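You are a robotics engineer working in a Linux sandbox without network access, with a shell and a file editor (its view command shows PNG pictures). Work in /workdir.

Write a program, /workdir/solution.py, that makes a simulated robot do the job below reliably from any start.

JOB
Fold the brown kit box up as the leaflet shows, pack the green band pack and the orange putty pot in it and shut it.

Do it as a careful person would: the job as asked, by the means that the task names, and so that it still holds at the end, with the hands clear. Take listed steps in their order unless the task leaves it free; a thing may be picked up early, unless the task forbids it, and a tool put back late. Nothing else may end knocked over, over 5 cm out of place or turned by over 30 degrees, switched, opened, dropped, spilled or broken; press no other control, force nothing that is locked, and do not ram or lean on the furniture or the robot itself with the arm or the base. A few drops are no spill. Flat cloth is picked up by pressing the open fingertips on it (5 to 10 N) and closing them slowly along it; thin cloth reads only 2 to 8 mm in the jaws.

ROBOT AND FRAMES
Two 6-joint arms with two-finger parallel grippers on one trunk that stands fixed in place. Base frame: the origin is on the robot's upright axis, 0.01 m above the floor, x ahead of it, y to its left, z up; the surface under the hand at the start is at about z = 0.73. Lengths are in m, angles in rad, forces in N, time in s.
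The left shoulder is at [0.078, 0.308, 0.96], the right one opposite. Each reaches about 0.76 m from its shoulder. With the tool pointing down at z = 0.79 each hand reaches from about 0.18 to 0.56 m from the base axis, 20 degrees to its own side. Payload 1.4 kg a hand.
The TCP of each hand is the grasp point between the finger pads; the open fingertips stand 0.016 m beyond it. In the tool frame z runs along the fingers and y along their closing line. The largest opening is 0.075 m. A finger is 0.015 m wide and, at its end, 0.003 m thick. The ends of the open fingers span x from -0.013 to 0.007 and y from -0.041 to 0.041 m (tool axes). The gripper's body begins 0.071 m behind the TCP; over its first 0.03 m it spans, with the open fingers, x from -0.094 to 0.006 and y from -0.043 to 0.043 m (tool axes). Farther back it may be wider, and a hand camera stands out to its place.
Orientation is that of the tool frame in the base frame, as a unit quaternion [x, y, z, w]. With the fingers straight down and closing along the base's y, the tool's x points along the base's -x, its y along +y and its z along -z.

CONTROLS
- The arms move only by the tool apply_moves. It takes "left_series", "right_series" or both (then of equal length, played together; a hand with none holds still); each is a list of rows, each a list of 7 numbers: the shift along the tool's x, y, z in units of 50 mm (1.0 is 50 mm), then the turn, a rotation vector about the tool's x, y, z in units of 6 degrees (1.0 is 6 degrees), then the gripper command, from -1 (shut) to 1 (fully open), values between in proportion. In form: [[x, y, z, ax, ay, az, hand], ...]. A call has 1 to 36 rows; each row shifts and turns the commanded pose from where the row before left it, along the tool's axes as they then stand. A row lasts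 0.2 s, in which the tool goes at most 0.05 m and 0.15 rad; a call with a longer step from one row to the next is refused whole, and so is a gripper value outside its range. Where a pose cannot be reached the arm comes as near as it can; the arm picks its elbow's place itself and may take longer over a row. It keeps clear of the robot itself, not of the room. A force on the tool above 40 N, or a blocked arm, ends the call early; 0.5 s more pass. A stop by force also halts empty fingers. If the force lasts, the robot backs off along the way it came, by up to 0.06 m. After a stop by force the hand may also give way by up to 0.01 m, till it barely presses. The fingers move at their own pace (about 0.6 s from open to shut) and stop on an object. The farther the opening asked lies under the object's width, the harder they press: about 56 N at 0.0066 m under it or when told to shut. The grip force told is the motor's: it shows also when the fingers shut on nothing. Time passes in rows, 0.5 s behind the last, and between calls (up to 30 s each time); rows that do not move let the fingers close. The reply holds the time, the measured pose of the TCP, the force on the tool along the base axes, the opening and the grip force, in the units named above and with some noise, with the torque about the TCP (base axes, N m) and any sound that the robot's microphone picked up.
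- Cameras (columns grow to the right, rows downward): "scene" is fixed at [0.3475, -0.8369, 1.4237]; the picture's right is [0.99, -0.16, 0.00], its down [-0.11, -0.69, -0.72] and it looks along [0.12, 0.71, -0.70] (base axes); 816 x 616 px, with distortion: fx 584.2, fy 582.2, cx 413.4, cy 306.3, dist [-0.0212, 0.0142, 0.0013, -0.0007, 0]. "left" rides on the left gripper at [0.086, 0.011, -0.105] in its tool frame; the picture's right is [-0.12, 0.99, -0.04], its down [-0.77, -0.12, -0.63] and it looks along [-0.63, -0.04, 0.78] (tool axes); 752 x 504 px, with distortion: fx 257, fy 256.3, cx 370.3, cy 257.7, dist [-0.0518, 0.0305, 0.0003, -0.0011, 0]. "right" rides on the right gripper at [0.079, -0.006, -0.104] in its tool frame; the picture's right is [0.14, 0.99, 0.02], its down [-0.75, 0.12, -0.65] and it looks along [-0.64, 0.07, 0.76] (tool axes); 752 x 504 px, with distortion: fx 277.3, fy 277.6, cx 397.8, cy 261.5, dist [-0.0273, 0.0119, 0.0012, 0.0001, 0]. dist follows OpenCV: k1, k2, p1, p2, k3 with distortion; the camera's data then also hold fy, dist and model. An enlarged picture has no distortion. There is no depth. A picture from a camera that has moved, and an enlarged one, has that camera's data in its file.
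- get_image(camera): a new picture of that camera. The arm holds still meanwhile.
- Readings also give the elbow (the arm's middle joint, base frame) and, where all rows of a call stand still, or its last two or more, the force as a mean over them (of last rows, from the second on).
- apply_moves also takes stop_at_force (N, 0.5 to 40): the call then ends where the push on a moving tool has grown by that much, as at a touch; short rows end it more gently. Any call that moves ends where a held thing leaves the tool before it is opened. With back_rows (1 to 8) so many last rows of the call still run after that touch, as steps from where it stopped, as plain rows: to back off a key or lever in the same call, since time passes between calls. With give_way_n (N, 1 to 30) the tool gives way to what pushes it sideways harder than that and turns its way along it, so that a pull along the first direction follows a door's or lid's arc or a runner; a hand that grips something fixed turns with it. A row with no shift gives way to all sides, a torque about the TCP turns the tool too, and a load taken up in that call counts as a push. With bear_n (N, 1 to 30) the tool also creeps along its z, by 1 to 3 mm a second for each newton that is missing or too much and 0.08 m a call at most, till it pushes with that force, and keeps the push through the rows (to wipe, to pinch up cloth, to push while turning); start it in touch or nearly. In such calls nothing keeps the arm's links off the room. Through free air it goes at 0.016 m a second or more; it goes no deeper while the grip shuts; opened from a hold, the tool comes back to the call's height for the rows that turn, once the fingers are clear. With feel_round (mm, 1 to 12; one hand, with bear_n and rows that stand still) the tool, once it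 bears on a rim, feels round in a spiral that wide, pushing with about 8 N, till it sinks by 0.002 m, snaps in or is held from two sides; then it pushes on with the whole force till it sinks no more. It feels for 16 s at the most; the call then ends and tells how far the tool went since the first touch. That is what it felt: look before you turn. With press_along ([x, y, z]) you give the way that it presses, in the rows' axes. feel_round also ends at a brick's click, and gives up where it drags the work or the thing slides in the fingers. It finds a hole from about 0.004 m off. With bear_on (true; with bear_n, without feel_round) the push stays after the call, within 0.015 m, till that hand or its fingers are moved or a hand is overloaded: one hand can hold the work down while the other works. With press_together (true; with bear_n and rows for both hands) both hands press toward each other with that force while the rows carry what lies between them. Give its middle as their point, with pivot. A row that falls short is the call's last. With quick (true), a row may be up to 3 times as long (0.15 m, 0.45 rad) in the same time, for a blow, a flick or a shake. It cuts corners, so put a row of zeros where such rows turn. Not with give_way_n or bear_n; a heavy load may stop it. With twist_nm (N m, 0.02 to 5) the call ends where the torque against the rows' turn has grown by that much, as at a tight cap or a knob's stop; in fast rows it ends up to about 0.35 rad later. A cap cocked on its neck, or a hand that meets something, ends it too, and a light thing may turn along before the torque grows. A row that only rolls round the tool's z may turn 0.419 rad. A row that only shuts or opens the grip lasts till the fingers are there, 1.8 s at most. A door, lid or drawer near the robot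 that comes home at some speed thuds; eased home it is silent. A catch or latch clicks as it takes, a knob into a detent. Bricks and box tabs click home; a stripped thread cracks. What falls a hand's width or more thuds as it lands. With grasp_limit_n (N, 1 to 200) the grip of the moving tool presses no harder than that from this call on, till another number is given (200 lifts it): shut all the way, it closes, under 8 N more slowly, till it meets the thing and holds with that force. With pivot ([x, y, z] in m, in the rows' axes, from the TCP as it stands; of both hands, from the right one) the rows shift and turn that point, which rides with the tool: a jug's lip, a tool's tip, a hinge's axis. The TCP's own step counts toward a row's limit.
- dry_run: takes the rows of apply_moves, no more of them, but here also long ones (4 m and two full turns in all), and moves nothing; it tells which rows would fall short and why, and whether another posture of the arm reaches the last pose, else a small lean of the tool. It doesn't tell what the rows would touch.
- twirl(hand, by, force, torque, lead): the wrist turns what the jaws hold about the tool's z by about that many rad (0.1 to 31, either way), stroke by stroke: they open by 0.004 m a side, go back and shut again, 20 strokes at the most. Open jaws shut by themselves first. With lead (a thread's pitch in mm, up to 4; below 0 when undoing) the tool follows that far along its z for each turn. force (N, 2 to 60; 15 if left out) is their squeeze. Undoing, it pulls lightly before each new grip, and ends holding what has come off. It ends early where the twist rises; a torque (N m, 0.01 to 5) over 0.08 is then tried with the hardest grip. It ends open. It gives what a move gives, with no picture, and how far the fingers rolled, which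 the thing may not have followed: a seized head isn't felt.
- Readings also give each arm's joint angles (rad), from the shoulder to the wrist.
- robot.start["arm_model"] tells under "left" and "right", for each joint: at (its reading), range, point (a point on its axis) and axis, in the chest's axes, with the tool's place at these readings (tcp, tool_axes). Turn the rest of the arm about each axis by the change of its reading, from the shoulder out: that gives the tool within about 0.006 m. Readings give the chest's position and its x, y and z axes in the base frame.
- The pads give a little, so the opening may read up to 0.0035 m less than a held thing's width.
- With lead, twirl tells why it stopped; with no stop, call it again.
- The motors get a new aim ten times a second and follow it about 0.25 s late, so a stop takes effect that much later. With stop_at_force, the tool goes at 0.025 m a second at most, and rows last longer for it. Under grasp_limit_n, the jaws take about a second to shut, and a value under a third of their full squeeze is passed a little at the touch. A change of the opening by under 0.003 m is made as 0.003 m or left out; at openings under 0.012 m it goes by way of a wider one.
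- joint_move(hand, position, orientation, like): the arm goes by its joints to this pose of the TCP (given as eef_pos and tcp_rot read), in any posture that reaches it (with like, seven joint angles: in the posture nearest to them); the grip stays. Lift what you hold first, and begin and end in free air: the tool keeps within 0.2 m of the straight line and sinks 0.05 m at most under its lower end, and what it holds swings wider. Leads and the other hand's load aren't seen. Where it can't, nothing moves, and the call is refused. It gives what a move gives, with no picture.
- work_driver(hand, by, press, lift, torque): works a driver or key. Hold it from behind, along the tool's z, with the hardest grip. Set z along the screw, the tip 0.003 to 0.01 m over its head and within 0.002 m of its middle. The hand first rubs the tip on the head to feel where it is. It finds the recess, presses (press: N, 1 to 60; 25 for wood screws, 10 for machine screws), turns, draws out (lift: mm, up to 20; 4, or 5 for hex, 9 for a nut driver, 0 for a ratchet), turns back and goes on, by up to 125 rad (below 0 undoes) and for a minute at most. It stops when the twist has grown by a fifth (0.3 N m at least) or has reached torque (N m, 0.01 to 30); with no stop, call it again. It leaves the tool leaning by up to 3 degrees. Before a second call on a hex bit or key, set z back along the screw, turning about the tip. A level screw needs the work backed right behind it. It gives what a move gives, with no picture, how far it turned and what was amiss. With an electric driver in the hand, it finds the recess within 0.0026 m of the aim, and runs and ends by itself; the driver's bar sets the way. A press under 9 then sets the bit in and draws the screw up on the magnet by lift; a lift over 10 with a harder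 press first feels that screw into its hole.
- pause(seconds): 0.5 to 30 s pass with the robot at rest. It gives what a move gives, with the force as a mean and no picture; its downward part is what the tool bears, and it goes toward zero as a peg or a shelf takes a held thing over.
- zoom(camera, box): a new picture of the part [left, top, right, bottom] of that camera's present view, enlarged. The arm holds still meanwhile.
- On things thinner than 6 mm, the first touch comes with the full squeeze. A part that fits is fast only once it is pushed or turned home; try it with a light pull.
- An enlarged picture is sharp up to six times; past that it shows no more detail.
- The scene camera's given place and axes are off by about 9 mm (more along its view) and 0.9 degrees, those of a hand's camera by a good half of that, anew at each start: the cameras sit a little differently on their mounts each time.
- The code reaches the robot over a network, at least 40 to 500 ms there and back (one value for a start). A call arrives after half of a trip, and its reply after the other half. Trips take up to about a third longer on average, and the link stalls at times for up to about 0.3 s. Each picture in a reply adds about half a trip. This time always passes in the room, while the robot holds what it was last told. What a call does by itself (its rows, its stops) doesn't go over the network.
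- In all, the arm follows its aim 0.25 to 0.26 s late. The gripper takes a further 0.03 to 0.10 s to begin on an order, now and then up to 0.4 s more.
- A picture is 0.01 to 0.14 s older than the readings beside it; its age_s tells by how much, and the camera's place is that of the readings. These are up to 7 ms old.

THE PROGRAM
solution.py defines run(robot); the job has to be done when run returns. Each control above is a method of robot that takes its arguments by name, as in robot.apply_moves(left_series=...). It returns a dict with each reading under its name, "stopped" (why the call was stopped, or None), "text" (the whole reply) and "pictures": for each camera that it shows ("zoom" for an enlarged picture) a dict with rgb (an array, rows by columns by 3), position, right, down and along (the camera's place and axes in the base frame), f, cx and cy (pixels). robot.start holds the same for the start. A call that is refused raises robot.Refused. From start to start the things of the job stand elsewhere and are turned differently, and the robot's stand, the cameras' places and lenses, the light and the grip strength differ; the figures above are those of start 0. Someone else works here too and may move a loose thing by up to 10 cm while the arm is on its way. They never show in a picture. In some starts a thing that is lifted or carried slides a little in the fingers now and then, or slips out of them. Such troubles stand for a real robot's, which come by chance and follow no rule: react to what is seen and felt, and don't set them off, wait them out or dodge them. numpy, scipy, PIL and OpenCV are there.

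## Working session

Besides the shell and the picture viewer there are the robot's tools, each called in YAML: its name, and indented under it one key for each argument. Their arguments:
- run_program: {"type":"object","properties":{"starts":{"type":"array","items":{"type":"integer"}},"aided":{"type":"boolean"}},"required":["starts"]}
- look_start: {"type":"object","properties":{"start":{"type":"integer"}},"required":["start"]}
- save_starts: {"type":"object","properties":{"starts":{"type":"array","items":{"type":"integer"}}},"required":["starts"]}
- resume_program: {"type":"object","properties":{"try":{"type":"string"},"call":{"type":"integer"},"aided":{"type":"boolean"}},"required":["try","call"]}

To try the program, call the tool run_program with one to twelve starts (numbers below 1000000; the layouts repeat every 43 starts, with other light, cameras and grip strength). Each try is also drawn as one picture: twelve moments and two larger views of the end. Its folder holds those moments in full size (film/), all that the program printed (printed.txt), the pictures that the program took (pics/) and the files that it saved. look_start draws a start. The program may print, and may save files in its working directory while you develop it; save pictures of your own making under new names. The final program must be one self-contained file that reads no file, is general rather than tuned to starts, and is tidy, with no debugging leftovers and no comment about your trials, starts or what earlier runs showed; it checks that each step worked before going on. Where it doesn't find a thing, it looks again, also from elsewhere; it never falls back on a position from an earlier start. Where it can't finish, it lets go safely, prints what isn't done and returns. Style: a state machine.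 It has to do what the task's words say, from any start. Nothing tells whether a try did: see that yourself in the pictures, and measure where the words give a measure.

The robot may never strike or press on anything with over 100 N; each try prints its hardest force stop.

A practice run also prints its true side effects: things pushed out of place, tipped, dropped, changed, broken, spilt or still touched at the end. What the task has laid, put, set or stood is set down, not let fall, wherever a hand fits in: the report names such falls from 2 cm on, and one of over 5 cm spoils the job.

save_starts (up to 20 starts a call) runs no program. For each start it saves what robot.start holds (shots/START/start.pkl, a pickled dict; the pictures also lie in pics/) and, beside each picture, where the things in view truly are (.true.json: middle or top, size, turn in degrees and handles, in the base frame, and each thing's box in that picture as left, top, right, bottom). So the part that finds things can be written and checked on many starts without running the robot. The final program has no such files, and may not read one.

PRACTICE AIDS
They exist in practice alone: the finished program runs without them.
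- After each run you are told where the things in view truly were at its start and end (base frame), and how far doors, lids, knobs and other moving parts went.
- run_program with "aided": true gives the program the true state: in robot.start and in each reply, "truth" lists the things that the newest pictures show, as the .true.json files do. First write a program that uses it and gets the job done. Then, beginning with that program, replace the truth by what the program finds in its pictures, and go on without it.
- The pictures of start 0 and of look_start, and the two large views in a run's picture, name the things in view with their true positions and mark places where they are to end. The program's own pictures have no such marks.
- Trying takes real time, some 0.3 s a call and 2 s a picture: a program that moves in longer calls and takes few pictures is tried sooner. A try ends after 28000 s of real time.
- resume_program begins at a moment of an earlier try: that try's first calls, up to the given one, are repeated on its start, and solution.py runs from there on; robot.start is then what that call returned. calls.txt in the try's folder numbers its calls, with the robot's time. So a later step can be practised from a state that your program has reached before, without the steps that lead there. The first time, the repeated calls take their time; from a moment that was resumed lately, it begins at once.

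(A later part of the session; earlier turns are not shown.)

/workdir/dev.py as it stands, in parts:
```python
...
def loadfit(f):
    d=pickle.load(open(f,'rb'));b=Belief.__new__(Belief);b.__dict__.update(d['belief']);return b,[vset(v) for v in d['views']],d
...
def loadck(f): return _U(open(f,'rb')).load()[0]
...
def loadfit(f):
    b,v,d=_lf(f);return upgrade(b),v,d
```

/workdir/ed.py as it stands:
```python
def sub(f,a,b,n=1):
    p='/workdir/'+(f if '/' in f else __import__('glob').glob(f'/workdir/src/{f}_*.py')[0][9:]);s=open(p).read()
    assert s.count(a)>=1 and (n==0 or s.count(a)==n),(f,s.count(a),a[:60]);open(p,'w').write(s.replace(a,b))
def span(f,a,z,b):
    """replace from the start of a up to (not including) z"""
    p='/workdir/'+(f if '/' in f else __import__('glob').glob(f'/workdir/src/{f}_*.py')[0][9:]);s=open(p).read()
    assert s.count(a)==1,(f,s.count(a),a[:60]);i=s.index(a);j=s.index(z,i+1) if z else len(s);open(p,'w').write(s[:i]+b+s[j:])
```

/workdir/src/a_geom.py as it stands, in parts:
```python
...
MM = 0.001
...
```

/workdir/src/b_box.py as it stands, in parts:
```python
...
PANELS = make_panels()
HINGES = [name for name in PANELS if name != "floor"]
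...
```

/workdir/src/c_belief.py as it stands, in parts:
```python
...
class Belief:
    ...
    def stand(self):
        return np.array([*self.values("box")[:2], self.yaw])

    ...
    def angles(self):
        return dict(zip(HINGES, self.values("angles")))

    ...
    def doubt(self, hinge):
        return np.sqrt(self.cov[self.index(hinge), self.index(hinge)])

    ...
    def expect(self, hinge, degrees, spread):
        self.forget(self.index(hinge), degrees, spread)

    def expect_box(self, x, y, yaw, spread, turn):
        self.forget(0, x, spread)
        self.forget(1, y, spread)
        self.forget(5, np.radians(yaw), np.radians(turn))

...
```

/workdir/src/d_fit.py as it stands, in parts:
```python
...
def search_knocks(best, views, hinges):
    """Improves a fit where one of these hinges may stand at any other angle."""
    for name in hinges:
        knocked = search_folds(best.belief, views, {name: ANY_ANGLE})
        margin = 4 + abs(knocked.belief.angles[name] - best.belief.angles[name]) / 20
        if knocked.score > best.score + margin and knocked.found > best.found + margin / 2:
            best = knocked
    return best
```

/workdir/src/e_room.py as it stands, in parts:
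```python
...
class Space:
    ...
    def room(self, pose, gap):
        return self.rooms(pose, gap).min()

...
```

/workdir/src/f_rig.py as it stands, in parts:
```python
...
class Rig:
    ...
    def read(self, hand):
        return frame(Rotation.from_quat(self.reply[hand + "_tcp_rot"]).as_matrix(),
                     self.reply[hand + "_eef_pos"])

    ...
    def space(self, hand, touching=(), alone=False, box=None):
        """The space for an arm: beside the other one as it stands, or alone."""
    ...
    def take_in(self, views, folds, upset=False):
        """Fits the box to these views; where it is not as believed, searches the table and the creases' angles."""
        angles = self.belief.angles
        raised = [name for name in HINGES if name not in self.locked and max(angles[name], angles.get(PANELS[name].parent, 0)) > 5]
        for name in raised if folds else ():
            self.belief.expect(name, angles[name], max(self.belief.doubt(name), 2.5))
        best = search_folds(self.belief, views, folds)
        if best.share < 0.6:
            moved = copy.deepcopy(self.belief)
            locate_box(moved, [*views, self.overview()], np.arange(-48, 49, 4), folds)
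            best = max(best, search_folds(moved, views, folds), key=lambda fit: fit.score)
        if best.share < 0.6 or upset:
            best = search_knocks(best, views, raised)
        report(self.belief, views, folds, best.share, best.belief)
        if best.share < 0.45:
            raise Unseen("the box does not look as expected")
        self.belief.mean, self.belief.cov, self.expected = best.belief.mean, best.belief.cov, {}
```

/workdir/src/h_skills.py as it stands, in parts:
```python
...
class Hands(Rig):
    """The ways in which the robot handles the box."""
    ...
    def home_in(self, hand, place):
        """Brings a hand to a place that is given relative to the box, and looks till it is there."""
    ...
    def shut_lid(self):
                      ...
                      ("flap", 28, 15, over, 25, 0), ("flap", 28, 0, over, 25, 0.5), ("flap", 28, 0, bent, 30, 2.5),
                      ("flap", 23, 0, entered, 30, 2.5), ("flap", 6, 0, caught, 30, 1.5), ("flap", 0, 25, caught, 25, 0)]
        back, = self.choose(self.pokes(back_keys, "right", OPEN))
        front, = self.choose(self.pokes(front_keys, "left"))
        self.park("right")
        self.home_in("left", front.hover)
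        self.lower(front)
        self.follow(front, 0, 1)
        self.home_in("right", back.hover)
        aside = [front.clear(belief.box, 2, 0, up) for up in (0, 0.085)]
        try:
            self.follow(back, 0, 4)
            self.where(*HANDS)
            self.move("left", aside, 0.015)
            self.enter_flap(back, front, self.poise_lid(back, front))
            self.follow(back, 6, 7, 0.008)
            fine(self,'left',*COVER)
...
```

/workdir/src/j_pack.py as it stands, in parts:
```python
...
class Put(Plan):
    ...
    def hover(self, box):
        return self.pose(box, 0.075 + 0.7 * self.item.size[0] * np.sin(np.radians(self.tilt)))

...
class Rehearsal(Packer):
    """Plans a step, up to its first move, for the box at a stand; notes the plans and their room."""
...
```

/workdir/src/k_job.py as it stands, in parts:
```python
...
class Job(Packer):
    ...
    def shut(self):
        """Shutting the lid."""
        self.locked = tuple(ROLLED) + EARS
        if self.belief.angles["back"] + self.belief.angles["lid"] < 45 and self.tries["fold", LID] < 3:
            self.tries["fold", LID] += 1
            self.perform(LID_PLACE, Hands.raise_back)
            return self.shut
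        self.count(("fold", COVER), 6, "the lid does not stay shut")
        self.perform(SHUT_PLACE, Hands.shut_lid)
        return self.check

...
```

View /workdir/tmp/m.png

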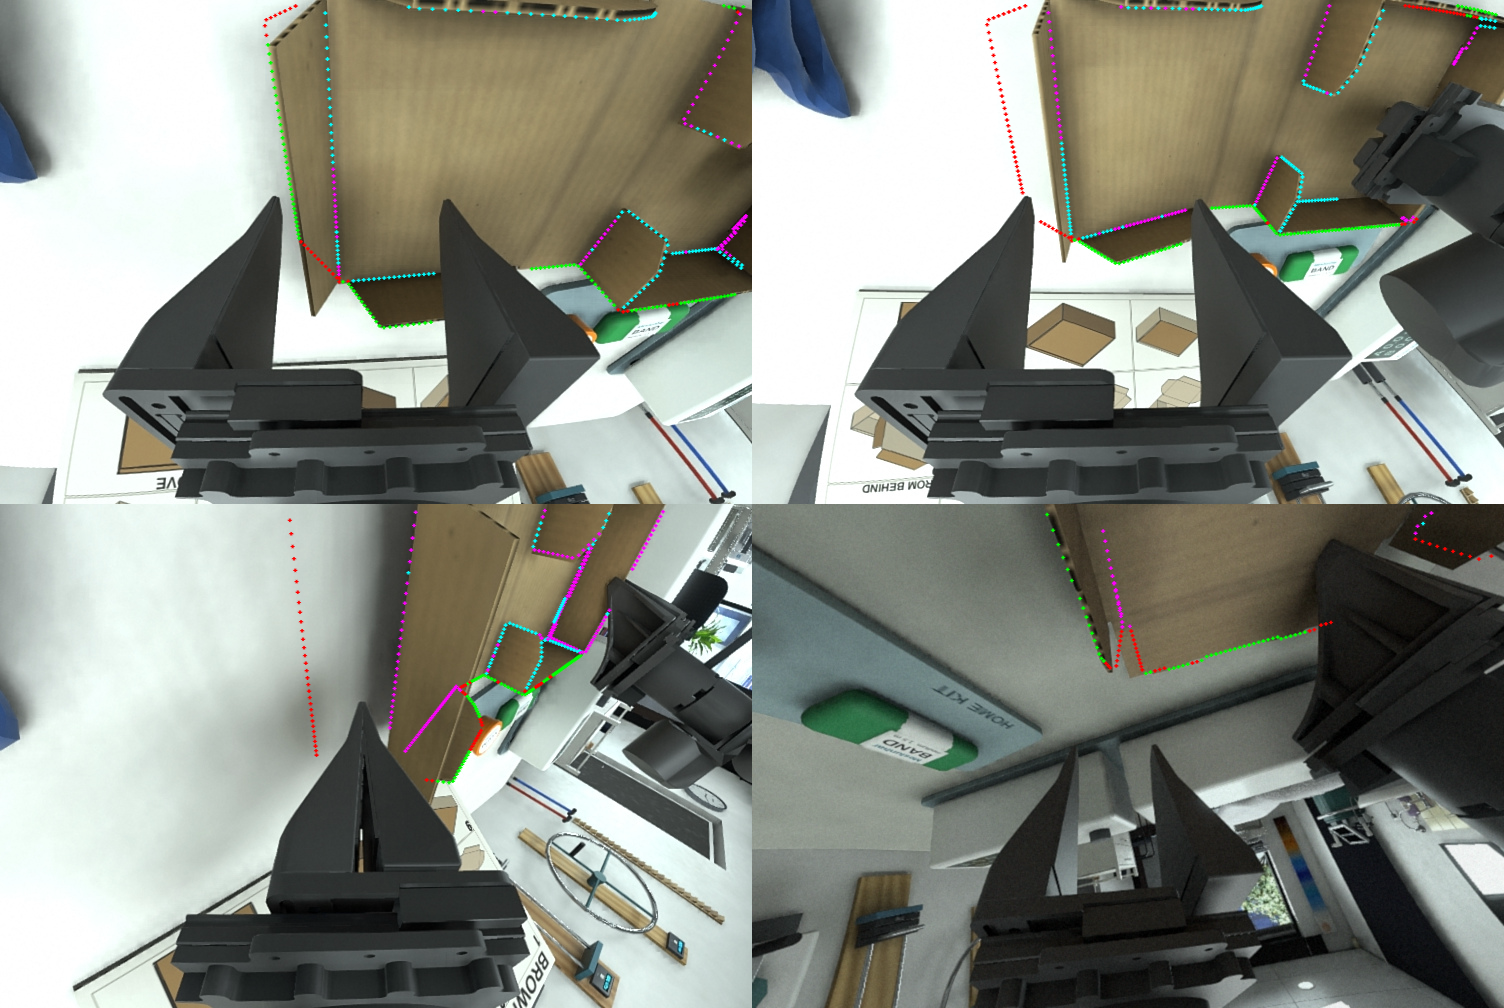

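```bash
cd /workdir && cat > tmp/b2.py <<'EOF'
exec(open('/workdir/dev.py').read())
r,a,z,*names=sys.argv[1:]
for f in sorted(glob.glob(f'runs/{r}/fit*.pkl'),key=lambda f:int(f.split('fit')[-1][:-4])):
    n=int(f.split('fit')[-1][:-4])
    if int(a)<=n<=int(z):
        b,V,d=loadfit(f);print(n,[v.name for v in V],[(k,round(float(b.angles[k])),round(float(b.doubt(k)),1),d['truth'].get(k,{}).get('now')) for k in names],list(d['folds']))
EOF
python3 tmp/b2.py 089_start7 660 730 flap; W=200 ./B 089:7 650 712;  python3 tmp/b2.py 089_start10 215 301 far;  W=200 ./B 089:10 255 290; sed -n '/def grips/,/def draw_out/p' src/h_skills.py
```

```text
661 ['right'] [('flap', 14, 0.9, 14.3)] []
673 ['right'] [('flap', 14, 2.5, 65.4)] ['flap']
677 ['left'] [('flap', 65, 1.0, None)] []
682 ['left', 'scene'] [('flap', 66, 1.0, None)] []
684 ['left'] [('flap', 66, 0.5, 65.4)] []
694 ['right'] [('flap', 66, 0.5, 65.4)] []
705 ['right'] [('flap', 66, 2.5, 65.4)] ['far wing']
712 ['right'] [('flap', 65, 1.4, None)] []
717 ['right', 'scene'] [('flap', 0, 10.0, None)] []
721 ['left'] [('flap', 0, 10.0, None)] []
730 ['right'] [('flap', 0, 10.0, 65.4)] []
#673 fit r 0.85 -2 3 1 1 flap=65/65 CK
#673 roomiest 15.1 1 Grip left far at0 f1 p2 g0
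#682 Push right far wing at-2 f1 p14 g44
#705 fit r 0.85 -5 1 1 1 fw=93/93 CK CK
#705 roomiest 14.3 1 Grip right far at1 f-1 p7 g0
#712 fit r 0.61 -2 -1 1 1 nbe=95/91
218 ['right'] [('far', 87, 2.5, 82.6)] ['near', 'near front ear', 'near back ear']
223 ['right'] [('far', 82, 1.2, 82.6)] []
225 ['right'] [('far', 81, 0.8, 82.6)] []
230 ['right', 'scene'] [('far', 81, 0.8, 82.7)] []
234 ['left'] [('far', 81, 0.4, 82.7)] []
244 ['right'] [('far', 81, 0.4, 82.7)] []
260 ['left', 'right'] [('far', 81, 6.0, 72.0)] ['far back ear']
262 ['right'] [('far', 72, 0.7, None)] []
278 ['left', 'right'] [('far', 72, 2.5, 72.0)] ['near back ear']
282 ['right'] [('far', 72, 0.8, 72.0)] []
287 ['right', 'scene'] [('far', 72, 0.5, 83.0)] []
291 ['left'] [('far', 72, 0.5, 83.0)] []
301 ['right'] [('far', 72, 0.5, 82.9)] []
#260 fit lr 0.88 -16 1 2 -1 fbe=91/92 CK
#260 Tuck right near at0 f-1 p1 t0 l-9 g40
#278 fit lr 0.87 -19 1 4 -1 nbe=88/89 CK
#278 roomiest 32.1 1 Grip right far at0 f-1 p-1 g0
#287 fit rs 0.75 -11 -0 4 0 far=72/83
#287 Tuck right far at0 f-1 p29 t-14 l-8 g40
    def grips(self, walls, stand):
        return self.families(Grip, (self.belief.angles,), [walls, HANDS, SIGNS], [(-48, 48), (-0.055, 0.055)],
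                             [self.belief.box, self.belief.box_at(stand)])

    def grip_wall(self, grip):
        self.lift_off()
        self.park(OTHER[grip.hand])
        self.home_in(grip.hand, grip.hover)
        box = self.belief.box
        self.move(grip.hand, [grip.hover(box, 0.04), grip.hover(box, 0), (grip.pose(box), SHUT), SHUT], 0.015, grasp_limit_n=30)
        self.where(grip.hand)

    def slide(self, grip, stand):
        box, goal = self.belief.box, self.belief.box_at(stand)
        self.move(grip.hand, [grip.pose(blend(box, goal, share), 0, 2 * MM) for share in np.linspace(0, 1, 6)], 0.012)
        self.where(*HANDS)
        goal = shifted(goal, self.lag(grip.hand) * [1, 1, 0])
        self.move(grip.hand, [grip.pose(goal), grip.hover(goal, 0), AJAR, grip.hover(goal, 0.06)], 0.012)
        self.belief.expect_box(*goal[:2, 3], stand[2], 6 * MM, 3)

    def shift(self, walls, stand):
        """Slides the box to another stand by one of its upright walls."""
        grip, = self.choose(self.grips(walls, stand))
        self.grip_wall(grip)
        self.slide(grip, stand)
        self.look(grip.hand, "scene")

    def draw_out(self, walls, covered, stand):
```

```bash
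cd /workdir && sed -n '/^class Stroke/,/^class P/p' src/g_strokes.py | head -80; cat tmp/s1.py; grep -n "def log_team" -A12 exp/*.py | cut -c1-220 | head -20
```

```text
class Stroke(Plan):
    """The jaws stand across the hinge of a base panel; the outer finger is the one beyond it."""

    radius = 38 * MM
    pushes = 0.0
    berth, lift = 8 * MM, 0.04

    def __init__(self, stages, base, hand, flip, pitch, along):
        self.stages, self.base, self.hand, self.flip, self.along = stages, PANELS[base], hand, flip, along
        across = flip * self.base.outward
        self.upright = spin(self.base.outward, pitch) @ np.array([np.cross(Z, across), across, -Z]).T
        self.cost = pitch ** 2 / 130 * MM + abs(along) * 0.03
        self.text = f"{type(self).__name__} {hand} {base} at{along*1000:.0f} f{flip:.0f} p{pitch:.0f}"

    def __repr__(self):
        return self.text + f" g{(getattr(self,'gap',0) or 0)*1000:.0f}"

    def attitude(self, lean):
        return spin(self.base.axis, lean) @ self.upright

    def outer_tip(self, gap):
        return lowest_tip(self.upright, self.flip * gap / 2)

    def inner_tip(self, gap):
        return self.outer_tip(-gap)

    def command(self, box, angle, force):
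        """The pose and opening under which the working finger pushes with this force."""
        point, rot, gap, way = self.station(angle)
        pose = box @ tip_pose(point + way * [1, 1, 0] * PLAY * min(force, 1), rot, self.tip(gap))
        return pressing(self.hand, pose, box[:3, :3] @ way * force, self.tip(gap)), gap

    def clear(self, box, angle, back, up=0.0):
        """The pose and opening with the working finger drawn back from the card."""
        point, rot, gap, way = self.station(angle)
        return box @ tip_pose(point - unit(way * [1, 1, 0]) * back + up * Z, rot, self.tip(gap)), gap

    def stands(self, box):
        for angle, force in self.stages:
            yield *self.clear(box, angle, 0), self.angles(angle), self.command(box, angle, force)[0]
        for stand in (self.hover(box, 0), self.hover(box)):
            yield *stand, self.angles(self.stages[0][0])

    def hover(self, box, up=0.035):
        return self.clear(box, self.stages[0][0], self.berth, up)

    def progress(self, box, pose, gap, near):
        tip, angles = apply(inverse(box) @ pose, self.tip(gap)), near + np.arange(-40, 21)
        misses = [np.linalg.norm(point + way * [1, 1, 0] * PLAY - tip)
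                  for point, _, _, way in map(self.station, angles)]
        return angles[np.argmin(misses)], min(misses)


class Push(Stroke):
exec(open('dev.py').read())
_h=open('exp/harness.py').read();exec(_h[_h.index('def why'):_h.index('def upgrade')])
def log_team(teams):
    print('  ',*(teams and (round(teams[0].room * 1000, 1), round(teams[0].cost * 1000), *teams[0].plans, *[why(o) for o in teams[0].options if teams[0].room < 0.003])),end='')
for f in sys.argv[1:]:
    g=loadck('runs/'+f);b=g.belief
    print(f,b.stand,[round(b.angles[n]) for n in COVER],round(bearing_of(g.map.fence[0])))
    for d in (.21,.23):
        st=b.stand+(0,g.map.before_fence(b.box[:3,3])-d,0)
        Rehearsal(g,st,Hands.shut_lid);print(' crowd',g.crowding(st,(0,0)).max().round(3))
exp/harness.py:89:def log_team(teams):
exp/harness.py-90-    if not _REH[0] or 'FAKE' in globals() and teams and teams[0].room<0: log('rehearsed' if _REH[0] else 'roomiest', *(teams and (round(teams[0].room * 1000, 1), round(teams[0].cost * 1000), *teams[0].p
exp/harness.py-91-def why(o):
exp/harness.py-92-    out=[]
exp/harness.py-93-    for k,(sp,pose,gap,an,*c) in enumerate(o.family[2](o.plan)):
exp/harness.py-94-        r=sp.rooms(pose,gap,an).min();i,j=np.unravel_index(sp.last.argmin(),sp.last.shape);q,m=sp.reach(pose);m=m.min();mc=min([sp.reach(x)[1].min()+.004 for x in c]+[1])
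exp/harness.py-95-        if min(r,mc)<.003: out.append(f"{k}:{min(r,mc)*1000:.0f} "+('cmd' if mc<r else f'q{np.degrees(q).round()}' if m<=r else f"p{i}-{(list(PANELS)+list('P0123456789abcdefghijklmnopqrstuvwxyz'*9))[j]}
exp/harness.py-96-    return out
exp/harness.py-97-def upgrade(b):
exp/harness.py-98-    if 'left play' not in b.part:
exp/harness.py-99-        n=len(b.mean);b.mean=np.r_[b.mean,np.zeros(12)];c=np.zeros((n+12,)*2);c[:n,:n]=b.cov;c[n:,n:]=np.eye(12)*1e-8;b.cov=c
exp/harness.py-100-        b.part['left play']=n+np.arange(6);b.part['right play']=n+6+np.arange(6)
exp/harness.py-101-    return b
```

```bash
cd /workdir && cat > tmp/s2.py <<'EOF'
exec(open('tmp/s1.py').read().split('for f in sys')[0])
g=loadck('runs/089_start6/ck706.pkl');b,V,d=loadfit('runs/089_start6/fit720.pkl');g.belief=b
for back,lid in ((30,15),(37,17),(43,21),(55,30),(70,50),(85,70)):
    b.expect('back',back,1);b.expect('lid',lid,1)
    r=Rehearsal(g,b.stand,Hands.shut_lid);print()
    p=r.plans[0][0];sp=g.space('right')
    for up in (0,0.015,0.035):
        pose,gap=p.hover(b.box,up);room=sp.room(pose,gap);i,j=np.unravel_index(sp.last.argmin(),sp.last.shape);print(back,lid,up,round(room*1000),i,(list(PANELS)+['P']+list(g.obstacles)+['arm']*30)[j],end=' | ')
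    print()
EOF
python3 tmp/s2.py
```

```text
   -13.8 208 Poke right lid at2 f-1 p21 s-0.3 g75 ['0:-14 table', '1:-12 p7-lid', '9:-14 table', '10:-3 p7-flap']   12.5 1 Poke left lid at0 f-1 p2 s-0.1 g0
30 15 0 -14 17 ('cloth', 6) | 30 15 0.015 -9 1 lid | 30 15 0.035 -21 1 lid | 
   -0.2 19 Poke right lid at-0 f-1 p17 s-0.3 g75 ['1:-0 p7-lid']   12.5 1 Poke left lid at-0 f-1 p1 s0.0 g0
37 17 0 3 17 ('cloth', 6) | 37 17 0.015 2 1 lid | 37 17 0.035 -9 1 lid | 
   7.6 2 Poke right lid at-0 f-1 p5 s-0.0 g75   12.5 1 Poke left lid at0 f-1 p1 s-0.0 g0
43 21 0 10 1 lid | 43 21 0.015 3 1 lid | 43 21 0.035 -6 1 lid | 
   13.3 2 Poke right lid at-0 f-1 p6 s0.0 g75   12.5 1 Poke left lid at0 f-1 p2 s-0.0 g0
55 30 0 13 1 lid | 55 30 0.015 13 1 lid | 55 30 0.035 13 1 lid | 
   12.3 1 Poke right lid at-0 f-1 p3 s0.0 g75   12.4 1 Poke left lid at0 f-1 p1 s0.0 g0
70 50 0 9 1 lid | 70 50 0.015 15 1 lid | 70 50 0.035 25 1 lid | 
   12.9 1 Poke right lid at0 f-1 p6 s-0.0 g75   12.5 1 Poke left lid at-0 f-1 p2 s0.0 g0
85 70 0 4 0 lid | 85 70 0.015 13 0 lid | 85 70 0.035 29 0 lid | 
```

```bash
cd /workdir && cat > tmp/f15.py <<'EOF'
from ed import *
sub('h','self.home_in("right", back.hover)','self.home_in("right", lambda box: back.hover(box, 0.012))')
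sub('k','self.belief.angles["lid"] < 45 and','self.belief.angles["lid"] < 51 and')
sub('d','''        if knocked.score > best.score + margin and knocked.found > best.found + margin / 2:
''','''        if min(knocked.score - best.score, 2 * (knocked.found - best.found)) > margin and knocked.belief.doubt(name) < 4:
''')
sub('h','''        self.belief.expect_box(*goal[:2, 3], stand[2], 6 * MM, 3)
''','''        self.belief.expect_box(*goal[:2, 3], stand[2], 6 * MM, 3)
        if self.belief.angles[grip.wall] < 82:
            self.expected = {grip.wall: 84}
''')
sub('f','''        if best.share < 0.6 or upset:
            best = search_knocks(best, views, raised)
''','''        best = search_knocks(best, views, raised if best.share < 0.6 or upset else unsure)
''')
sub('f','''        for name in raised if folds else ():
''','''        unsure = [name for name in HINGES if self.belief.doubt(name) > 8 and name not in folds]
        for name in raised if folds else ():
''')
EOF
PYTHONPATH=. python3 tmp/f15.py; sed -n '/^class Grip/,/^class /p' src/g_strokes.py; sed -n '/def draw_out/,/def viewpoint/p' src/h_skills.py; cat exp/job.py; cat FK
```

```text
class Grip(Stroke):
    """The jaws hold a wall upright by its faces."""

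    def __init__(self, angles, wall, hand, flip, pitch, along):
        super().__init__((), wall, hand, flip, pitch, along)
        self.touching, self.overhang = (wall,), 30 * MM * np.cos(np.radians(angles[wall]))

    def pose(self, box, out=0.0, up=0.0):
        return box @ tip_pose(self.base.spot(out, self.along, 26 * MM + up), self.upright)

    def hover(self, box, up=0.045):
        return self.pose(box, self.overhang, up), AJAR

    def stands(self, box):
        return [(*self.hover(box, up), ()) for up in (0, 0.045)]


class Clamp(Stroke):
    def draw_out(self, walls, covered, stand):
        """Draws the blank from under a cloth that lies on these points, while the other hand keeps the cloth in place."""
        belief, way = self.belief, self.belief.box[:3, 1]
        x, y, _ = apply(inverse(belief.box), covered).T
        spot = np.clip(x[y >= np.median(y)].mean(), -0.06, 0.06), y.max() + 8 * MM
        pins = self.families(Pin, (spot, np.ptp(y) + 20 * MM), [], [(60, 120), (-5, 5), (15, 40)])
        pin, grip = self.choose(pins, self.grips(walls, stand))
        hand = pin.hand
        self.grip_wall(grip)
        self.home_in(hand, pin.hover)
        start = shifted(self.land(hand, belief.box @ pin.local), 2 * MM * Z)
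        end = shifted(start, -pin.length * way)
        pinning = pressing(hand, shifted(end, -4 * MM * Z), -pin.force * Z)
        self.move(hand, [start, end, SHUT, SHUT, pinning], 0.006, grasp_limit_n=30)
        self.where(hand)
        fine(self,hand,'flap')
        self.slide(grip, stand)
        fine(self,hand,'flap')
        self.move(hand, [end, pin.gap, pin.gap, pin.gap, *(shifted(start, up * Z) for up in (5 * MM, 0.08))], 0.012)
        self.look(grip.hand, "scene")

    def viewpoint(self, hand, target, turn, sway, height):
VERB=0
#!/bin/bash
(timeout 570 python3 fake.py $@ 2>&1 | tail -50 | sed -E 's/(shifts[0-9]+) .*/\1/' | cut -c1-200); for s in $@; do grep -E "planned|stand" tmp/fake$s/log.txt | sed -E 's/ +/ /g' | awk '/stand/{n++; r=$(NF-1); if(r>b||n==1)b=r} /planned/{if(n&&(b<3||n>1))printf "%s-%s-%s:%d(%d) ",$3,substr($4,1,1),$5,b,n; n=0} END{print ""}'; done
```

```bash
cd /workdir && cat > tmp/f16.py <<'EOF'
from ed import *
sub('g','self.touching, self.overhang = (wall,), 30','self.wall, self.touching, self.overhang = wall, (wall,), 30')
sub('f','''search_knocks(best, views, raised if best.share < 0.6 or upset else unsure)''','''search_knocks(best, views, unsure + (raised if best.share < 0.6 or upset else []))''')
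EOF
PYTHONPATH=. python3 tmp/f16.py; ./mk exp/job.py; ./FK 4 10
```

```text
Not done: packing the band pack and the putty pot, and all that follows it (the green band pack cannot be taken).
4 cpu112 t1426 n535 short0 shifts4
10 cpu108 t1493 n568 short0 shifts5
Tuck-r-far:5(2) Clasp-l-inner:0(1) 
Clasp-l-inner:1(1) 
```

```bash
cd /workdir && for s in 4 10; do awk '/CK pack/{p=1} p' tmp/fake$s/log.txt | grep -E "item|planned|TROU|in hand|CK" | head -24 | cut -c1-150; echo; done; cat exp/fakehooks.py | head -60
```

```text
import glob
_gap=Rig.gap
Rig.gap=lambda s,h:max(_gap(s,h),.0045,getattr(s,'_w',{}).get(h,0))
def _take_in(s,views,folds,u=0):
    for n,a in folds.items(): s.belief.expect(n,(90 if n in COVER or 'back' in n else 78) if isinstance(a,tuple) else a,1)
    for n in HINGES: s.belief.expect(n,s.belief.angles[n],1)
    s.expected={}
Rig.take_in=_take_in;fine=ang=lambda *a:0
def _survey(s):
    T=_truth(s.robot.start);g=restore(s.robot,sorted(glob.glob(f'/workdir/runs/071_start{START}/ck0[012]*'))[0][14:]);s.belief=g.belief
    s.map=TableMap(g.belief,g.views) if hasattr(g,'views') else g.map;s.obstacles=dict(s.map.pieces)
    for it in s.items: t=T[it.name];it.pose=frame(spin(Z,t['yaw']),(*t['centre'][:2],s.table+.01));s.sight(it,[0])
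    for h in HANDS: s.park(h)
    if os.environ.get('PACK'):
        dx,dy,dt=eval(os.environ['PACK'])
        for it in s.items: it.pose=shifted(it.pose,np.array([dx,dy,0])*MM)@frame(spin(Z,dt));s.sight(it,[0])
        s.locked=tuple(ROLLED)
        for n in HINGES: s.belief.expect(n,{'back':42,'lid':22,'flap':68,'far wing':97,'near wing':97}.get(n,90),1)
        s.belief.expect_box(*[x for x,_ in zip(s.stands(LID_PLACE),'a')][0],MM,1)
        return s.pack
    s.covered=getattr(s.map,"covered",[]) if START in(1,7) else []
    if START in(1,7): s.covered=apply(s.belief.box,[(x*MM,y*MM,0) for x in range(-10,30,4) for y in range(-336,-316,4)])
    return s.sides
_survey.__doc__='s';Job.survey=_survey
def _find(it,b,m,v): return it.pose,1
cloth_on_flap=lambda *a:[];Item.find=_find;report_item=lambda *a:0;Packer.check_grip=lambda s:0
_tk=Packer.take;_sd=Packer.set_down;_dr=Packer.nudge
def _take(s,t,m):
    it=t.item;s._w=dict.fromkeys(HANDS,it.size[1])
    try: _tk(s,t,m)
    finally: s._w={s.taken.hand:it.size[1]} if s.taken else {}
def _set(s,*a): s._w={};_sd(s,*a)
def _nudge(s,n,m):
    _dr(s,n,m);n.item.pose=n.item.pose@frame(None,n.aside*Y)
Packer.take=_take;Packer.set_down=_set;Packer.nudge=_nudge
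_si=Still.__init__;_cl=Hands.clinch;_C=[0]
def _clinch(s,a,c): _C[0]=s.belief.box@shifted(c.local,np.array([-.01,.01,0]));_cl(s,a,c)
Hands.clinch=_clinch;Still.__init__=lambda s,h,p:_si(s,h,_C[0])
_bd=Hands.bear_down
def _b(s,*a): _bd(s,*a);s.clicked=True
Hands.bear_down=_b
```

```bash
cd /workdir && sed -i 's/def _set(s,\*a): s._w={};_sd(s,\*a)/def _set(s,*a): _sd(s,*a);s._w={}/' exp/fakehooks.py && ./FK 4 && ./mk exp/job.py
```

```text
4 cpu72 t1049 n429 short0 shifts5
Tuck-r-far:5(2) Clasp-l-inner:0(1) Take-r-green:0(1) 
```

run_program:
  starts: [15,18,10,8,43,46,48,52,54,56,57,59]
  aided: true

```text
start 15: the program ran to its end; ended at 1938 s after 756 calls; force stops 0; side effects: none; picture: runs/090_start15/film.png
truly, at the start (base frame, m): brown kit box middle [0.433, -0.085, 0.738], turned -160.0 degrees; green band pack middle [0.64, 0.066, 0.755], turned 105.0 degrees; brown kit box inside top [0.434, -0.086, 0.739], turned -160.0 degrees; orange putty pot middle [0.646, -0.069, 0.758], turned 53.0 degrees; brown kit box right side middle [0.322, -0.124, 0.738], turned to 0.0 degrees (shut 90.0, open 0.0); brown kit box inner wall middle [0.377, 0.073, 0.738], turned to -0.0 degrees (shut 90.0, open 0.0); brown kit box right back ear middle [0.358, -0.226, 0.738], turned to 0.0 degrees (shut 90.0, open 0.0); suction unit middle [0.404, 0.22, 0.795], turned -178.0 degrees; brown kit box wall top middle [0.387, 0.045, 0.738], turned to -0.0 degrees (shut 90.0, open 0.0); brown kit box front wall middle [0.397, 0.017, 0.738], turned to -0.0 degrees (shut 90.0, open 0.0); brown kit box right front ear middle [0.286, -0.023, 0.738], turned to -0.0 degrees (shut 90.0, open 0.0); brown kit box back wall middle [0.469, -0.187, 0.738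], turned to -0.0 degrees (shut 90.0, open 0.0); brown kit box right lid wing middle [0.404, -0.323, 0.738], turned to 0.0 degrees (shut 90.0, open 0.0); brown kit box left front ear middle [0.508, 0.056, 0.738], turned to -0.0 degrees (shut 90.0, open 0.0); brown kit box lid middle [0.504, -0.284, 0.738], turned to 0.0 degrees (shut 90.0, open 0.0); green plug middle [0.302, 0.305, 0.753], turned 92.0 degrees
truly, at the end (base frame, m): brown kit box middle [0.38, -0.063, 0.738], turned -176.0 degrees; brown kit box inside top [0.38, -0.064, 0.739], turned -176.0 degrees; blue plug middle [0.298, 0.429, 0.753], turned 91.0 degrees; red plug middle [0.299, 0.398, 0.753], turned -87.0 degrees; black plug middle [0.3, 0.367, 0.753], turned 91.0 degrees; yellow plug middle [0.301, 0.336, 0.753], turned 91.0 degrees; green plug middle [0.302, 0.305, 0.753], turned 92.0 degrees; blue shorts middle [0.472, -0.583, 0.769], its own corners (two of the hem, then the upper outer ends) [[0.421, -0.576, 0.738], [0.431, -0.695, 0.738], [0.54, -0.705, 0.741], [0.561, -0.555, 0.739]], the middle of its top edge [0.493, -0.661, 0.738], 19% lying open; suction unit middle [0.404, 0.22, 0.795], turned -178.0 degrees; blue lead middle [0.527, 0.436, 0.749]; red lead middle [0.528, 0.405, 0.749]; electrotherapy board middle [0.531, 0.314, 0.741], turned -178.0 degrees; brown kit box back wall middle [0.386, -0.145, 0.765], turned to 87.8 degrees (shut 90.0, open 0.0)
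truly, parts that move: brown kit box right side turns from 90 (shut) to 0 (open) degrees: 0 at the start, 0 to 146 on the way, 89.8 at the end; brown kit box inner wall turns from 90 (shut) to 0 (open) degrees: -0 at the start, -0 to 120.2 on the way, 101.5 at the end; brown kit box right back ear turns from 90 (shut) to 0 (open) degrees: 0 at the start, -27 to 162.5 on the way, 89.5 at the end; brown kit box wall top turns from 90 (shut) to 0 (open) degrees: -0 at the start, -0 to 80.9 on the way, 77.6 at the end; brown kit box front wall turns from 90 (shut) to 0 (open) degrees: -0 at the start, -0 to 91.5 on the way, 89.6 at the end; brown kit box right front ear turns from 90 (shut) to 0 (open) degrees: -0 at the start, -27 to 137.3 on the way, 89.6 at the end; brown kit box back wall turns from 90 (shut) to 0 (open) degrees: -0 at the start, -1.2 to 90.5 on the way, 87.8 at the end; brown kit box right lid wing turns from 90 (shut) to 0 (open) degrees: 0 at the start, 0 to 157.8 on the way, 91.9 at the end

start 18: the program ran to its end; ended at 1486 s after 713 calls; force stops 0; side effects: none; picture: runs/090_start18/film.png
truly, at the start (base frame, m): brown kit box middle [0.348, -0.077, 0.748], turned 175.0 degrees; green band pack middle [0.558, 0.099, 0.766], turned -78.0 degrees; brown kit box inside top [0.348, -0.078, 0.75], turned 175.0 degrees; orange putty pot middle [0.54, -0.03, 0.769], turned 172.0 degrees; blue plug middle [0.227, 0.447, 0.764], turned 88.0 degrees; red plug middle [0.226, 0.416, 0.764], turned -90.0 degrees; black plug middle [0.225, 0.385, 0.764], turned 88.0 degrees; yellow plug middle [0.224, 0.354, 0.764], turned 88.0 degrees; green plug middle [0.223, 0.323, 0.764], turned 88.0 degrees; brown kit box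 back wall middle [0.338, -0.185, 0.748], turned to -0.0 degrees (shut 90.0, open 0.0); brown kit box right back ear middle [0.22, -0.173, 0.748], turned to 0.0 degrees (shut 90.0, open 0.0); brown kit box right side middle [0.23, -0.066, 0.748], turned to 0.0 degrees (shut 90.0, open 0.0); suction unit middle [0.32, 0.233, 0.805], turned 179.0 degrees; blue lead middle [0.455, 0.442, 0.76]; red lead middle [0.455, 0.41, 0.76]; brown kit box lid middle [0.328, -0.287, 0.748], turned to 0.0 degrees (shut 90.0, open 0.0)
truly, at the end (base frame, m): brown kit box middle [0.375, -0.053, 0.748], turned -178.0 degrees; blue shorts middle [0.344, -0.573, 0.78], its own corners (two of the hem, then the upper outer ends) [[0.293, -0.563, 0.748], [0.297, -0.682, 0.748], [0.405, -0.698, 0.752], [0.434, -0.549, 0.75]], the middle of its top edge [0.36, -0.652, 0.748], 19% lying open; blue lead middle [0.455, 0.442, 0.76]; red lead middle [0.455, 0.41, 0.76]; suction unit middle [0.32, 0.233, 0.805], turned 179.0 degrees; black lead middle [0.454, 0.379, 0.76]; yellow lead middle [0.453, 0.349, 0.76]; green lead middle [0.452, 0.317, 0.76]; electrotherapy board middle [0.452, 0.319, 0.752], turned 179.0 degrees; brown kit box right back ear middle [0.315, -0.133, 0.775], turned to 91.3 degrees (shut 90.0, open 0.0); brown kit box back wall middle [0.378, -0.135, 0.775], turned to 89.9 degrees (shut 90.0, open 0.0)
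truly, parts that move: brown kit box back wall turns from 90 (shut) to 0 (open) degrees: -0 at the start, -1.2 to 90.9 on the way, 89.9 at the end; brown kit box right back ear turns from 90 (shut) to 0 (open) degrees: 0 at the start, -29.7 to 162.6 on the way, 91.3 at the end; brown kit box right side turns from 90 (shut) to 0 (open) degrees: 0 at the start, 0 to 147.3 on the way, 90.5 at the end; brown kit box lid turns from 90 (shut) to 0 (open) degrees: 0 at the start, 0 to 92.5 on the way, 92.5 at the end; brown kit box right lid wing turns from 90 (shut) to 0 (open) degrees: 0 at the start, 0 to 163.9 on the way, 94.7 at the end; brown kit box left back ear turns from 90 (shut) to 0 (open) degrees: 0 at the start, -14.4 to 161 on the way, 89.6 at the end; brown kit box front wall turns from 90 (shut) to 0 (open) degrees: -0 at the start, -0 to 91.7 on the way, 89.5 at the end; brown kit box left side turns from 90 (shut) to 0 (open) degrees: 0 at the start, 0 to 141.6 on the way, 89.5 at the end

start 10: the program ran to its end; ended at 2569 s after 1016 calls; force stops 0; side effects: none; picture: runs/090_start10/film.png
truly, at the start (base frame, m): brown kit box middle [0.431, -0.194, 0.745], turned 175.0 degrees; green band pack middle [0.686, -0.003, 0.762], turned -87.0 degrees; brown kit box inside top [0.431, -0.195, 0.746], turned 175.0 degrees; orange putty pot middle [0.675, -0.12, 0.765], turned -61.0 degrees; blue plug middle [0.317, 0.375, 0.76], turned 91.0 degrees; red plug middle [0.318, 0.344, 0.76], turned -87.0 degrees; black plug middle [0.319, 0.313, 0.76], turned 91.0 degrees; yellow plug middle [0.32, 0.282, 0.76], turned 91.0 degrees; green plug middle [0.321, 0.252, 0.76], turned 92.0 degrees; brown kit box right side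 middle [0.313, -0.182, 0.745], turned to 0.0 degrees (shut 90.0, open 0.0); brown kit box right back ear middle [0.303, -0.29, 0.745], turned to 0.0 degrees (shut 90.0, open 0.0); brown kit box back wall middle [0.421, -0.301, 0.745], turned to -0.0 degrees (shut 90.0, open 0.0); brown kit box right front ear middle [0.324, -0.075, 0.745], turned to -0.0 degrees (shut 90.0, open 0.0); brown kit box right lid wing middle [0.304, -0.397, 0.745], turned to 0.0 degrees (shut 90.0, open 0.0); brown kit box front wall middle [0.441, -0.086, 0.745], turned to -0.0 degrees (shut 90.0, open 0.0); brown kit box lid middle [0.411, -0.404, 0.745], turned to 0.0 degrees (shut 90.0, open 0.0)
truly, at the end (base frame, m): brown kit box middle [0.375, 0.01, 0.745], turned -172.0 degrees; green band pack middle [0.565, -0.002, 0.757], turned -110.0 degrees; brown kit box inside top [0.376, 0.008, 0.746], turned -172.0 degrees; orange putty pot middle [0.41, 0.016, 0.758], turned -45.0 degrees; blue plug middle [0.317, 0.375, 0.76], turned 89.0 degrees; red plug middle [0.318, 0.344, 0.76], turned -88.0 degrees; brown kit box lid flap middle [0.409, -0.22, 0.896], turned to 66.7 degrees (shut 90.0, open 0.0); brown kit box right lid wing middle [0.315, -0.173, 0.841], turned to 91.2 degrees (shut 90.0, open 0.0); blue lead middle [0.545, 0.383, 0.756]; brown kit box lid middle [0.402, -0.172, 0.824], turned to 13.2 degrees (shut 90.0, open 0.0); blue shorts middle [0.492, -0.636, 0.776], its own corners (two of the hem, then the upper outer ends) [[0.441, -0.629, 0.744], [0.451, -0.748, 0.744], [0.56, -0.758, 0.748], [0.581, -0.608, 0.746]], the middle of its top edge [0.513, -0.714, 0.744], 19% lying open; red lead middle [0.547, 0.352, 0.756]; suction unit middle [0.422, 0.167, 0.802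], turned -178.0 degrees; brown kit box left lid wing middle [0.483, -0.148, 0.84], turned to 100.1 degrees (shut 90.0, open 0.0); electrotherapy board middle [0.549, 0.261, 0.748], turned -178.0 degrees
truly, parts that move: brown kit box right side turns from 90 (shut) to 0 (open) degrees: 0 at the start, 0 to 141.6 on the way, 89.6 at the end; brown kit box right back ear turns from 90 (shut) to 0 (open) degrees: 0 at the start, -14.7 to 158.1 on the way, 92.4 at the end; brown kit box back wall turns from 90 (shut) to 0 (open) degrees: -0 at the start, -1.4 to 90.7 on the way, 30 at the end; brown kit box right front ear turns from 90 (shut) to 0 (open) degrees: -0 at the start, -14.8 to 116.7 on the way, 89.6 at the end; brown kit box right lid wing turns from 90 (shut) to 0 (open) degrees: 0 at the start, 0 to 157.3 on the way, 91.2 at the end; brown kit box front wall turns from 90 (shut) to 0 (open) degrees: -0 at the start, -0.6 to 90.6 on the way, 89.5 at the end; brown kit box lid turns from 90 (shut) to 0 (open) degrees: 0 at the start, -0.3 to 39.1 on the way, 13.2 at the end; brown kit box wall top turns from 90 (shut) to 0 (open) degrees: -0 at the start, -0.2 to 97.5 on the way, 87 at the end
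Not done: packing the band pack and the putty pot, and all that follows it (the box does not look as expected).

start 8: the program ran to its end; ended at 2392 s after 926 calls; force stops 0; side effects: none; picture: runs/090_start8/film.png
truly, at the start (base frame, m): brown kit box middle [0.279, -0.178, 0.744], turned 166.0 degrees; green band pack middle [0.519, -0.016, 0.761], turned 83.0 degrees; brown kit box inside top [0.279, -0.18, 0.745], turned 166.0 degrees; orange putty pot middle [0.52, -0.129, 0.764], turned -70.0 degrees; blue plug middle [0.22, 0.37, 0.759], turned 82.0 degrees; red plug middle [0.216, 0.339, 0.759], turned -95.0 degrees; black plug middle [0.213, 0.309, 0.759], turned 83.0 degrees; yellow plug middle [0.209, 0.278, 0.759], turned 82.0 degrees; blue lead middle [0.447, 0.344, 0.755]; red lead middle [0.443, 0.313, 0.755]; green plug middle [0.206, 0.247, 0.759], turned 83.0 degrees; black lead middle [0.44, 0.282, 0.755]; yellow lead middle [0.437, 0.252, 0.755]; brown kit box back wall middle [0.253, -0.283, 0.744], turned to -0.0 degrees (shut 90.0, open 0.0); suction unit middle [0.294, 0.148, 0.801], turned 173.0 degrees; green lead middle [0.433, 0.221, 0.755]
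truly, at the end (base frame, m): brown kit box middle [0.369, -0.136, 0.744], turned 175.0 degrees; blue plug middle [0.22, 0.37, 0.759], turned 82.0 degrees; blue shorts middle [0.245, -0.656, 0.775], its own corners (two of the hem, then the upper outer ends) [[0.195, -0.642, 0.744], [0.188, -0.761, 0.744], [0.294, -0.786, 0.747], [0.337, -0.641, 0.746]], the middle of its top edge [0.254, -0.736, 0.744], 19% lying open; blue lead middle [0.447, 0.344, 0.755]; red lead middle [0.443, 0.313, 0.755]; brown kit box right back ear middle [0.301, -0.21, 0.77], turned to 89.5 degrees (shut 90.0, open 0.0); brown kit box back wall middle [0.362, -0.219, 0.771], turned to 87.8 degrees (shut 90.0, open 0.0); black lead middle [0.44, 0.282, 0.755]; yellow lead middle [0.437, 0.252, 0.755]; suction unit middle [0.294, 0.148, 0.801], turned 173.0 degrees; electrotherapy board middle [0.433, 0.223, 0.747], turned 173.0 degrees; brown kit box lid middle [0.368, -0.143, 0.794], turned to 94.7 degrees (shut 90.0, open 0.0); brown kit box right lid wing middle [0.282, -0.134, 0.773], turned to 92.3 degrees (shut 90.0, open 0.0); brown kit box right side middle [0.278, -0.129, 0.771], turned to 90.2 degrees (shut 90.0, open 0.0)
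truly, parts that move: brown kit box back wall turns from 90 (shut) to 0 (open) degrees: -0 at the start, -1.7 to 90.5 on the way, 87.8 at the end; brown kit box left back ear turns from 90 (shut) to 0 (open) degrees: 0 at the start, -26.1 to 157.5 on the way, 89.5 at the end; brown kit box lid turns from 90 (shut) to 0 (open) degrees: 0 at the start, 0 to 94.7 on the way, 94.7 at the end; brown kit box left side turns from 90 (shut) to 0 (open) degrees: 0 at the start, 0 to 145.6 on the way, 89.7 at the end; brown kit box left lid wing turns from 90 (shut) to 0 (open) degrees: 0 at the start, 0 to 164.4 on the way, 97.8 at the end; brown kit box right side turns from 90 (shut) to 0 (open) degrees: 0 at the start, 0 to 142.4 on the way, 90.2 at the end; brown kit box front wall turns from 90 (shut) to 0 (open) degrees: -0 at the start, -0 to 91.9 on the way, 89.5 at the end; brown kit box wall top turns from 90 (shut) to 0 (open) degrees: -0 at the start, -0.2 to 97.4 on the way, 82.3 at the end

start 43: the program ran to its end; ended at 1804 s after 768 calls; force stops 0; side effects: none; picture: runs/090_start43/film.png
truly, at the start (base frame, m): brown kit box middle [0.387, -0.178, 0.745], turned -168.0 degrees; green band pack middle [0.556, 0.026, 0.762], turned 94.0 degrees; brown kit box inside top [0.388, -0.18, 0.746], turned -168.0 degrees; orange putty pot middle [0.591, -0.101, 0.765], turned 96.0 degrees; blue plug middle [0.223, 0.39, 0.76], turned 90.0 degrees; red plug middle [0.224, 0.359, 0.76], turned -88.0 degrees; black plug middle [0.224, 0.328, 0.76], turned 90.0 degrees; yellow plug middle [0.224, 0.297, 0.76], turned 90.0 degrees; green plug middle [0.225, 0.266, 0.76], turned 90.0 degrees; brown kit box right back ear middle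 [0.294, -0.307, 0.745], turned to -0.0 degrees (shut 90.0, open 0.0); brown kit box back wall middle [0.409, -0.284, 0.745], turned to 0.0 degrees (shut 90.0, open 0.0); blue lead middle [0.452, 0.393, 0.756]; red lead middle [0.452, 0.361, 0.756]; black lead middle [0.453, 0.33, 0.756]; brown kit box right lid wing middle [0.326, -0.41, 0.745], turned to -0.0 degrees (shut 90.0, open 0.0); brown kit box right side middle [0.272, -0.202, 0.745], turned to -0.0 degrees (shut 90.0, open 0.0)
truly, at the end (base frame, m): brown kit box middle [0.389, -0.107, 0.745], turned -177.0 degrees; blue plug middle [0.223, 0.39, 0.76], turned 90.0 degrees; red plug middle [0.224, 0.359, 0.76], turned -88.0 degrees; black plug middle [0.224, 0.328, 0.76], turned 90.0 degrees; blue shorts middle [0.38, -0.625, 0.776], its own corners (two of the hem, then the upper outer ends) [[0.328, -0.611, 0.744], [0.333, -0.737, 0.744], [0.441, -0.751, 0.748], [0.469, -0.604, 0.746]], the middle of its top edge [0.395, -0.705, 0.745], 18% lying open; yellow plug middle [0.224, 0.297, 0.76], turned 90.0 degrees; blue lead middle [0.452, 0.393, 0.756]; green plug middle [0.225, 0.266, 0.76], turned 90.0 degrees; red lead middle [0.452, 0.361, 0.756]; black lead middle [0.453, 0.33, 0.756]; yellow lead middle [0.453, 0.299, 0.756]; suction unit middle [0.324, 0.179, 0.802], turned -179.0 degrees; green lead middle [0.453, 0.268, 0.756]; brown kit box right back ear middle [0.331, -0.189, 0.771], turned to 89.5 degrees (shut 90.0, open 0.0); electrotherapy board middle [0.453, 0.27, 0.748], turned -179.0 degrees; brown kit box back wall middle [0.394, -0.19, 0.771], turned to 87.7 degrees (shut 90.0, open 0.0)
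truly, parts that move: brown kit box right back ear turns from 90 (shut) to 0 (open) degrees: -0 at the start, -27.9 to 155.5 on the way, 89.5 at the end; brown kit box back wall turns from 90 (shut) to 0 (open) degrees: 0 at the start, -1.4 to 90.5 on the way, 87.7 at the end; brown kit box right lid wing turns from 90 (shut) to 0 (open) degrees: -0 at the start, -0 to 161.6 on the way, 95.8 at the end; brown kit box right side turns from 90 (shut) to 0 (open) degrees: -0 at the start, -0 to 146.7 on the way, 89.8 at the end; brown kit box lid turns from 90 (shut) to 0 (open) degrees: 0.4 at the start, -1 to 93.3 on the way, 93.3 at the end; brown kit box left back ear turns from 90 (shut) to 0 (open) degrees: -0 at the start, -16.6 to 161.2 on the way, 89.7 at the end; brown kit box left side turns from 90 (shut) to 0 (open) degrees: -0 at the start, -0 to 142.2 on the way, 89.5 at the end; brown kit box front wall turns from 90 (shut) to 0 (open) degrees: 0.1 at the start, -1.3 to 93.1 on the way, 89.5 at the end

start 46: the program ran to its end; ended at 1748 s after 830 calls; force stops 0; side effects: none; picture: runs/090_start46/film.png
truly, at the start (base frame, m): brown kit box middle [0.425, -0.093, 0.746], turned 150.0 degrees; green band pack middle [0.636, 0.085, 0.764], turned -70.0 degrees; brown kit box inside top [0.425, -0.095, 0.748], turned 150.0 degrees; orange putty pot middle [0.671, -0.005, 0.767], turned -156.0 degrees; brown kit box right back ear middle [0.269, -0.128, 0.746], turned to 0.0 degrees (shut 90.0, open 0.0); suction unit middle [0.417, 0.237, 0.803], turned -178.0 degrees; brown kit box back wall middle [0.371, -0.187, 0.746], turned to -0.0 degrees (shut 90.0, open 0.0); brown kit box right side middle [0.323,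 -0.035, 0.746], turned to 0.0 degrees (shut 90.0, open 0.0); brown kit box right front ear middle [0.377, 0.059, 0.746], turned to -0.0 degrees (shut 90.0, open 0.0); brown kit box right lid wing middle [0.225, -0.226, 0.746], turned to 0.0 degrees (shut 90.0, open 0.0); brown kit box lid middle [0.32, -0.277, 0.746], turned to -0.0 degrees (shut 90.0, open 0.0); green plug middle [0.315, 0.321, 0.762], turned 92.0 degrees; brown kit box left back ear middle [0.474, -0.245, 0.746], turned to 0.0 degrees (shut 90.0, open 0.0); yellow plug middle [0.313, 0.352, 0.762], turned 91.0 degrees; brown kit box front wall middle [0.479, 0.0, 0.746], turned to -0.0 degrees (shut 90.0, open 0.0); brown kit box wall top middle [0.494, 0.026, 0.746], turned to -0.0 degrees (shut 90.0, open 0.0)
truly, at the end (base frame, m): brown kit box middle [0.39, -0.062, 0.746], turned -177.0 degrees; blue plug middle [0.309, 0.445, 0.762], turned 91.0 degrees; red plug middle [0.311, 0.413, 0.762], turned -87.0 degrees; black plug middle [0.312, 0.383, 0.762], turned 92.0 degrees; yellow plug middle [0.313, 0.352, 0.762], turned 91.0 degrees; green plug middle [0.315, 0.321, 0.762], turned 92.0 degrees; blue shorts middle [0.494, -0.566, 0.778], its own corners (two of the hem, then the upper outer ends) [[0.443, -0.559, 0.746], [0.454, -0.678, 0.746], [0.563, -0.686, 0.75], [0.582, -0.536, 0.748]], the middle of its top edge [0.516, -0.643, 0.746], 19% lying open; suction unit middle [0.417, 0.237, 0.803], turned -178.0 degrees; blue lead middle [0.538, 0.454, 0.758]; electrotherapy board middle [0.543, 0.332, 0.75], turned -178.0 degrees; brown kit box right back ear middle [0.332, -0.143, 0.773], turned to 90.5 degrees (shut 90.0, open 0.0); brown kit box back wall middle [0.394, -0.144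, 0.773], turned to 87.8 degrees (shut 90.0, open 0.0)
truly, parts that move: brown kit box right back ear turns from 90 (shut) to 0 (open) degrees: 0 at the start, -29.7 to 159.3 on the way, 90.5 at the end; brown kit box back wall turns from 90 (shut) to 0 (open) degrees: -0 at the start, -4 to 90.6 on the way, 87.8 at the end; brown kit box right side turns from 90 (shut) to 0 (open) degrees: 0 at the start, 0 to 147.3 on the way, 90 at the end; brown kit box right front ear turns from 90 (shut) to 0 (open) degrees: -0 at the start, -29.7 to 140.9 on the way, 89.6 at the end; brown kit box right lid wing turns from 90 (shut) to 0 (open) degrees: 0 at the start, 0 to 163.4 on the way, 94.8 at the end; brown kit box lid turns from 90 (shut) to 0 (open) degrees: -0 at the start, -0.2 to 93.1 on the way, 93.1 at the end; brown kit box left back ear turns from 90 (shut) to 0 (open) degrees: 0 at the start, -17.9 to 159.9 on the way, 90.7 at the end; brown kit box front wall turns from 90 (shut) to 0 (open) degrees: -0 at the start, -0.1 to 91.7 on the way, 89.6 at the end

start 48: the program ran to its end; ended at 681 s after 133 calls; force stops 0; side effects: none; picture: runs/090_start48/film.png
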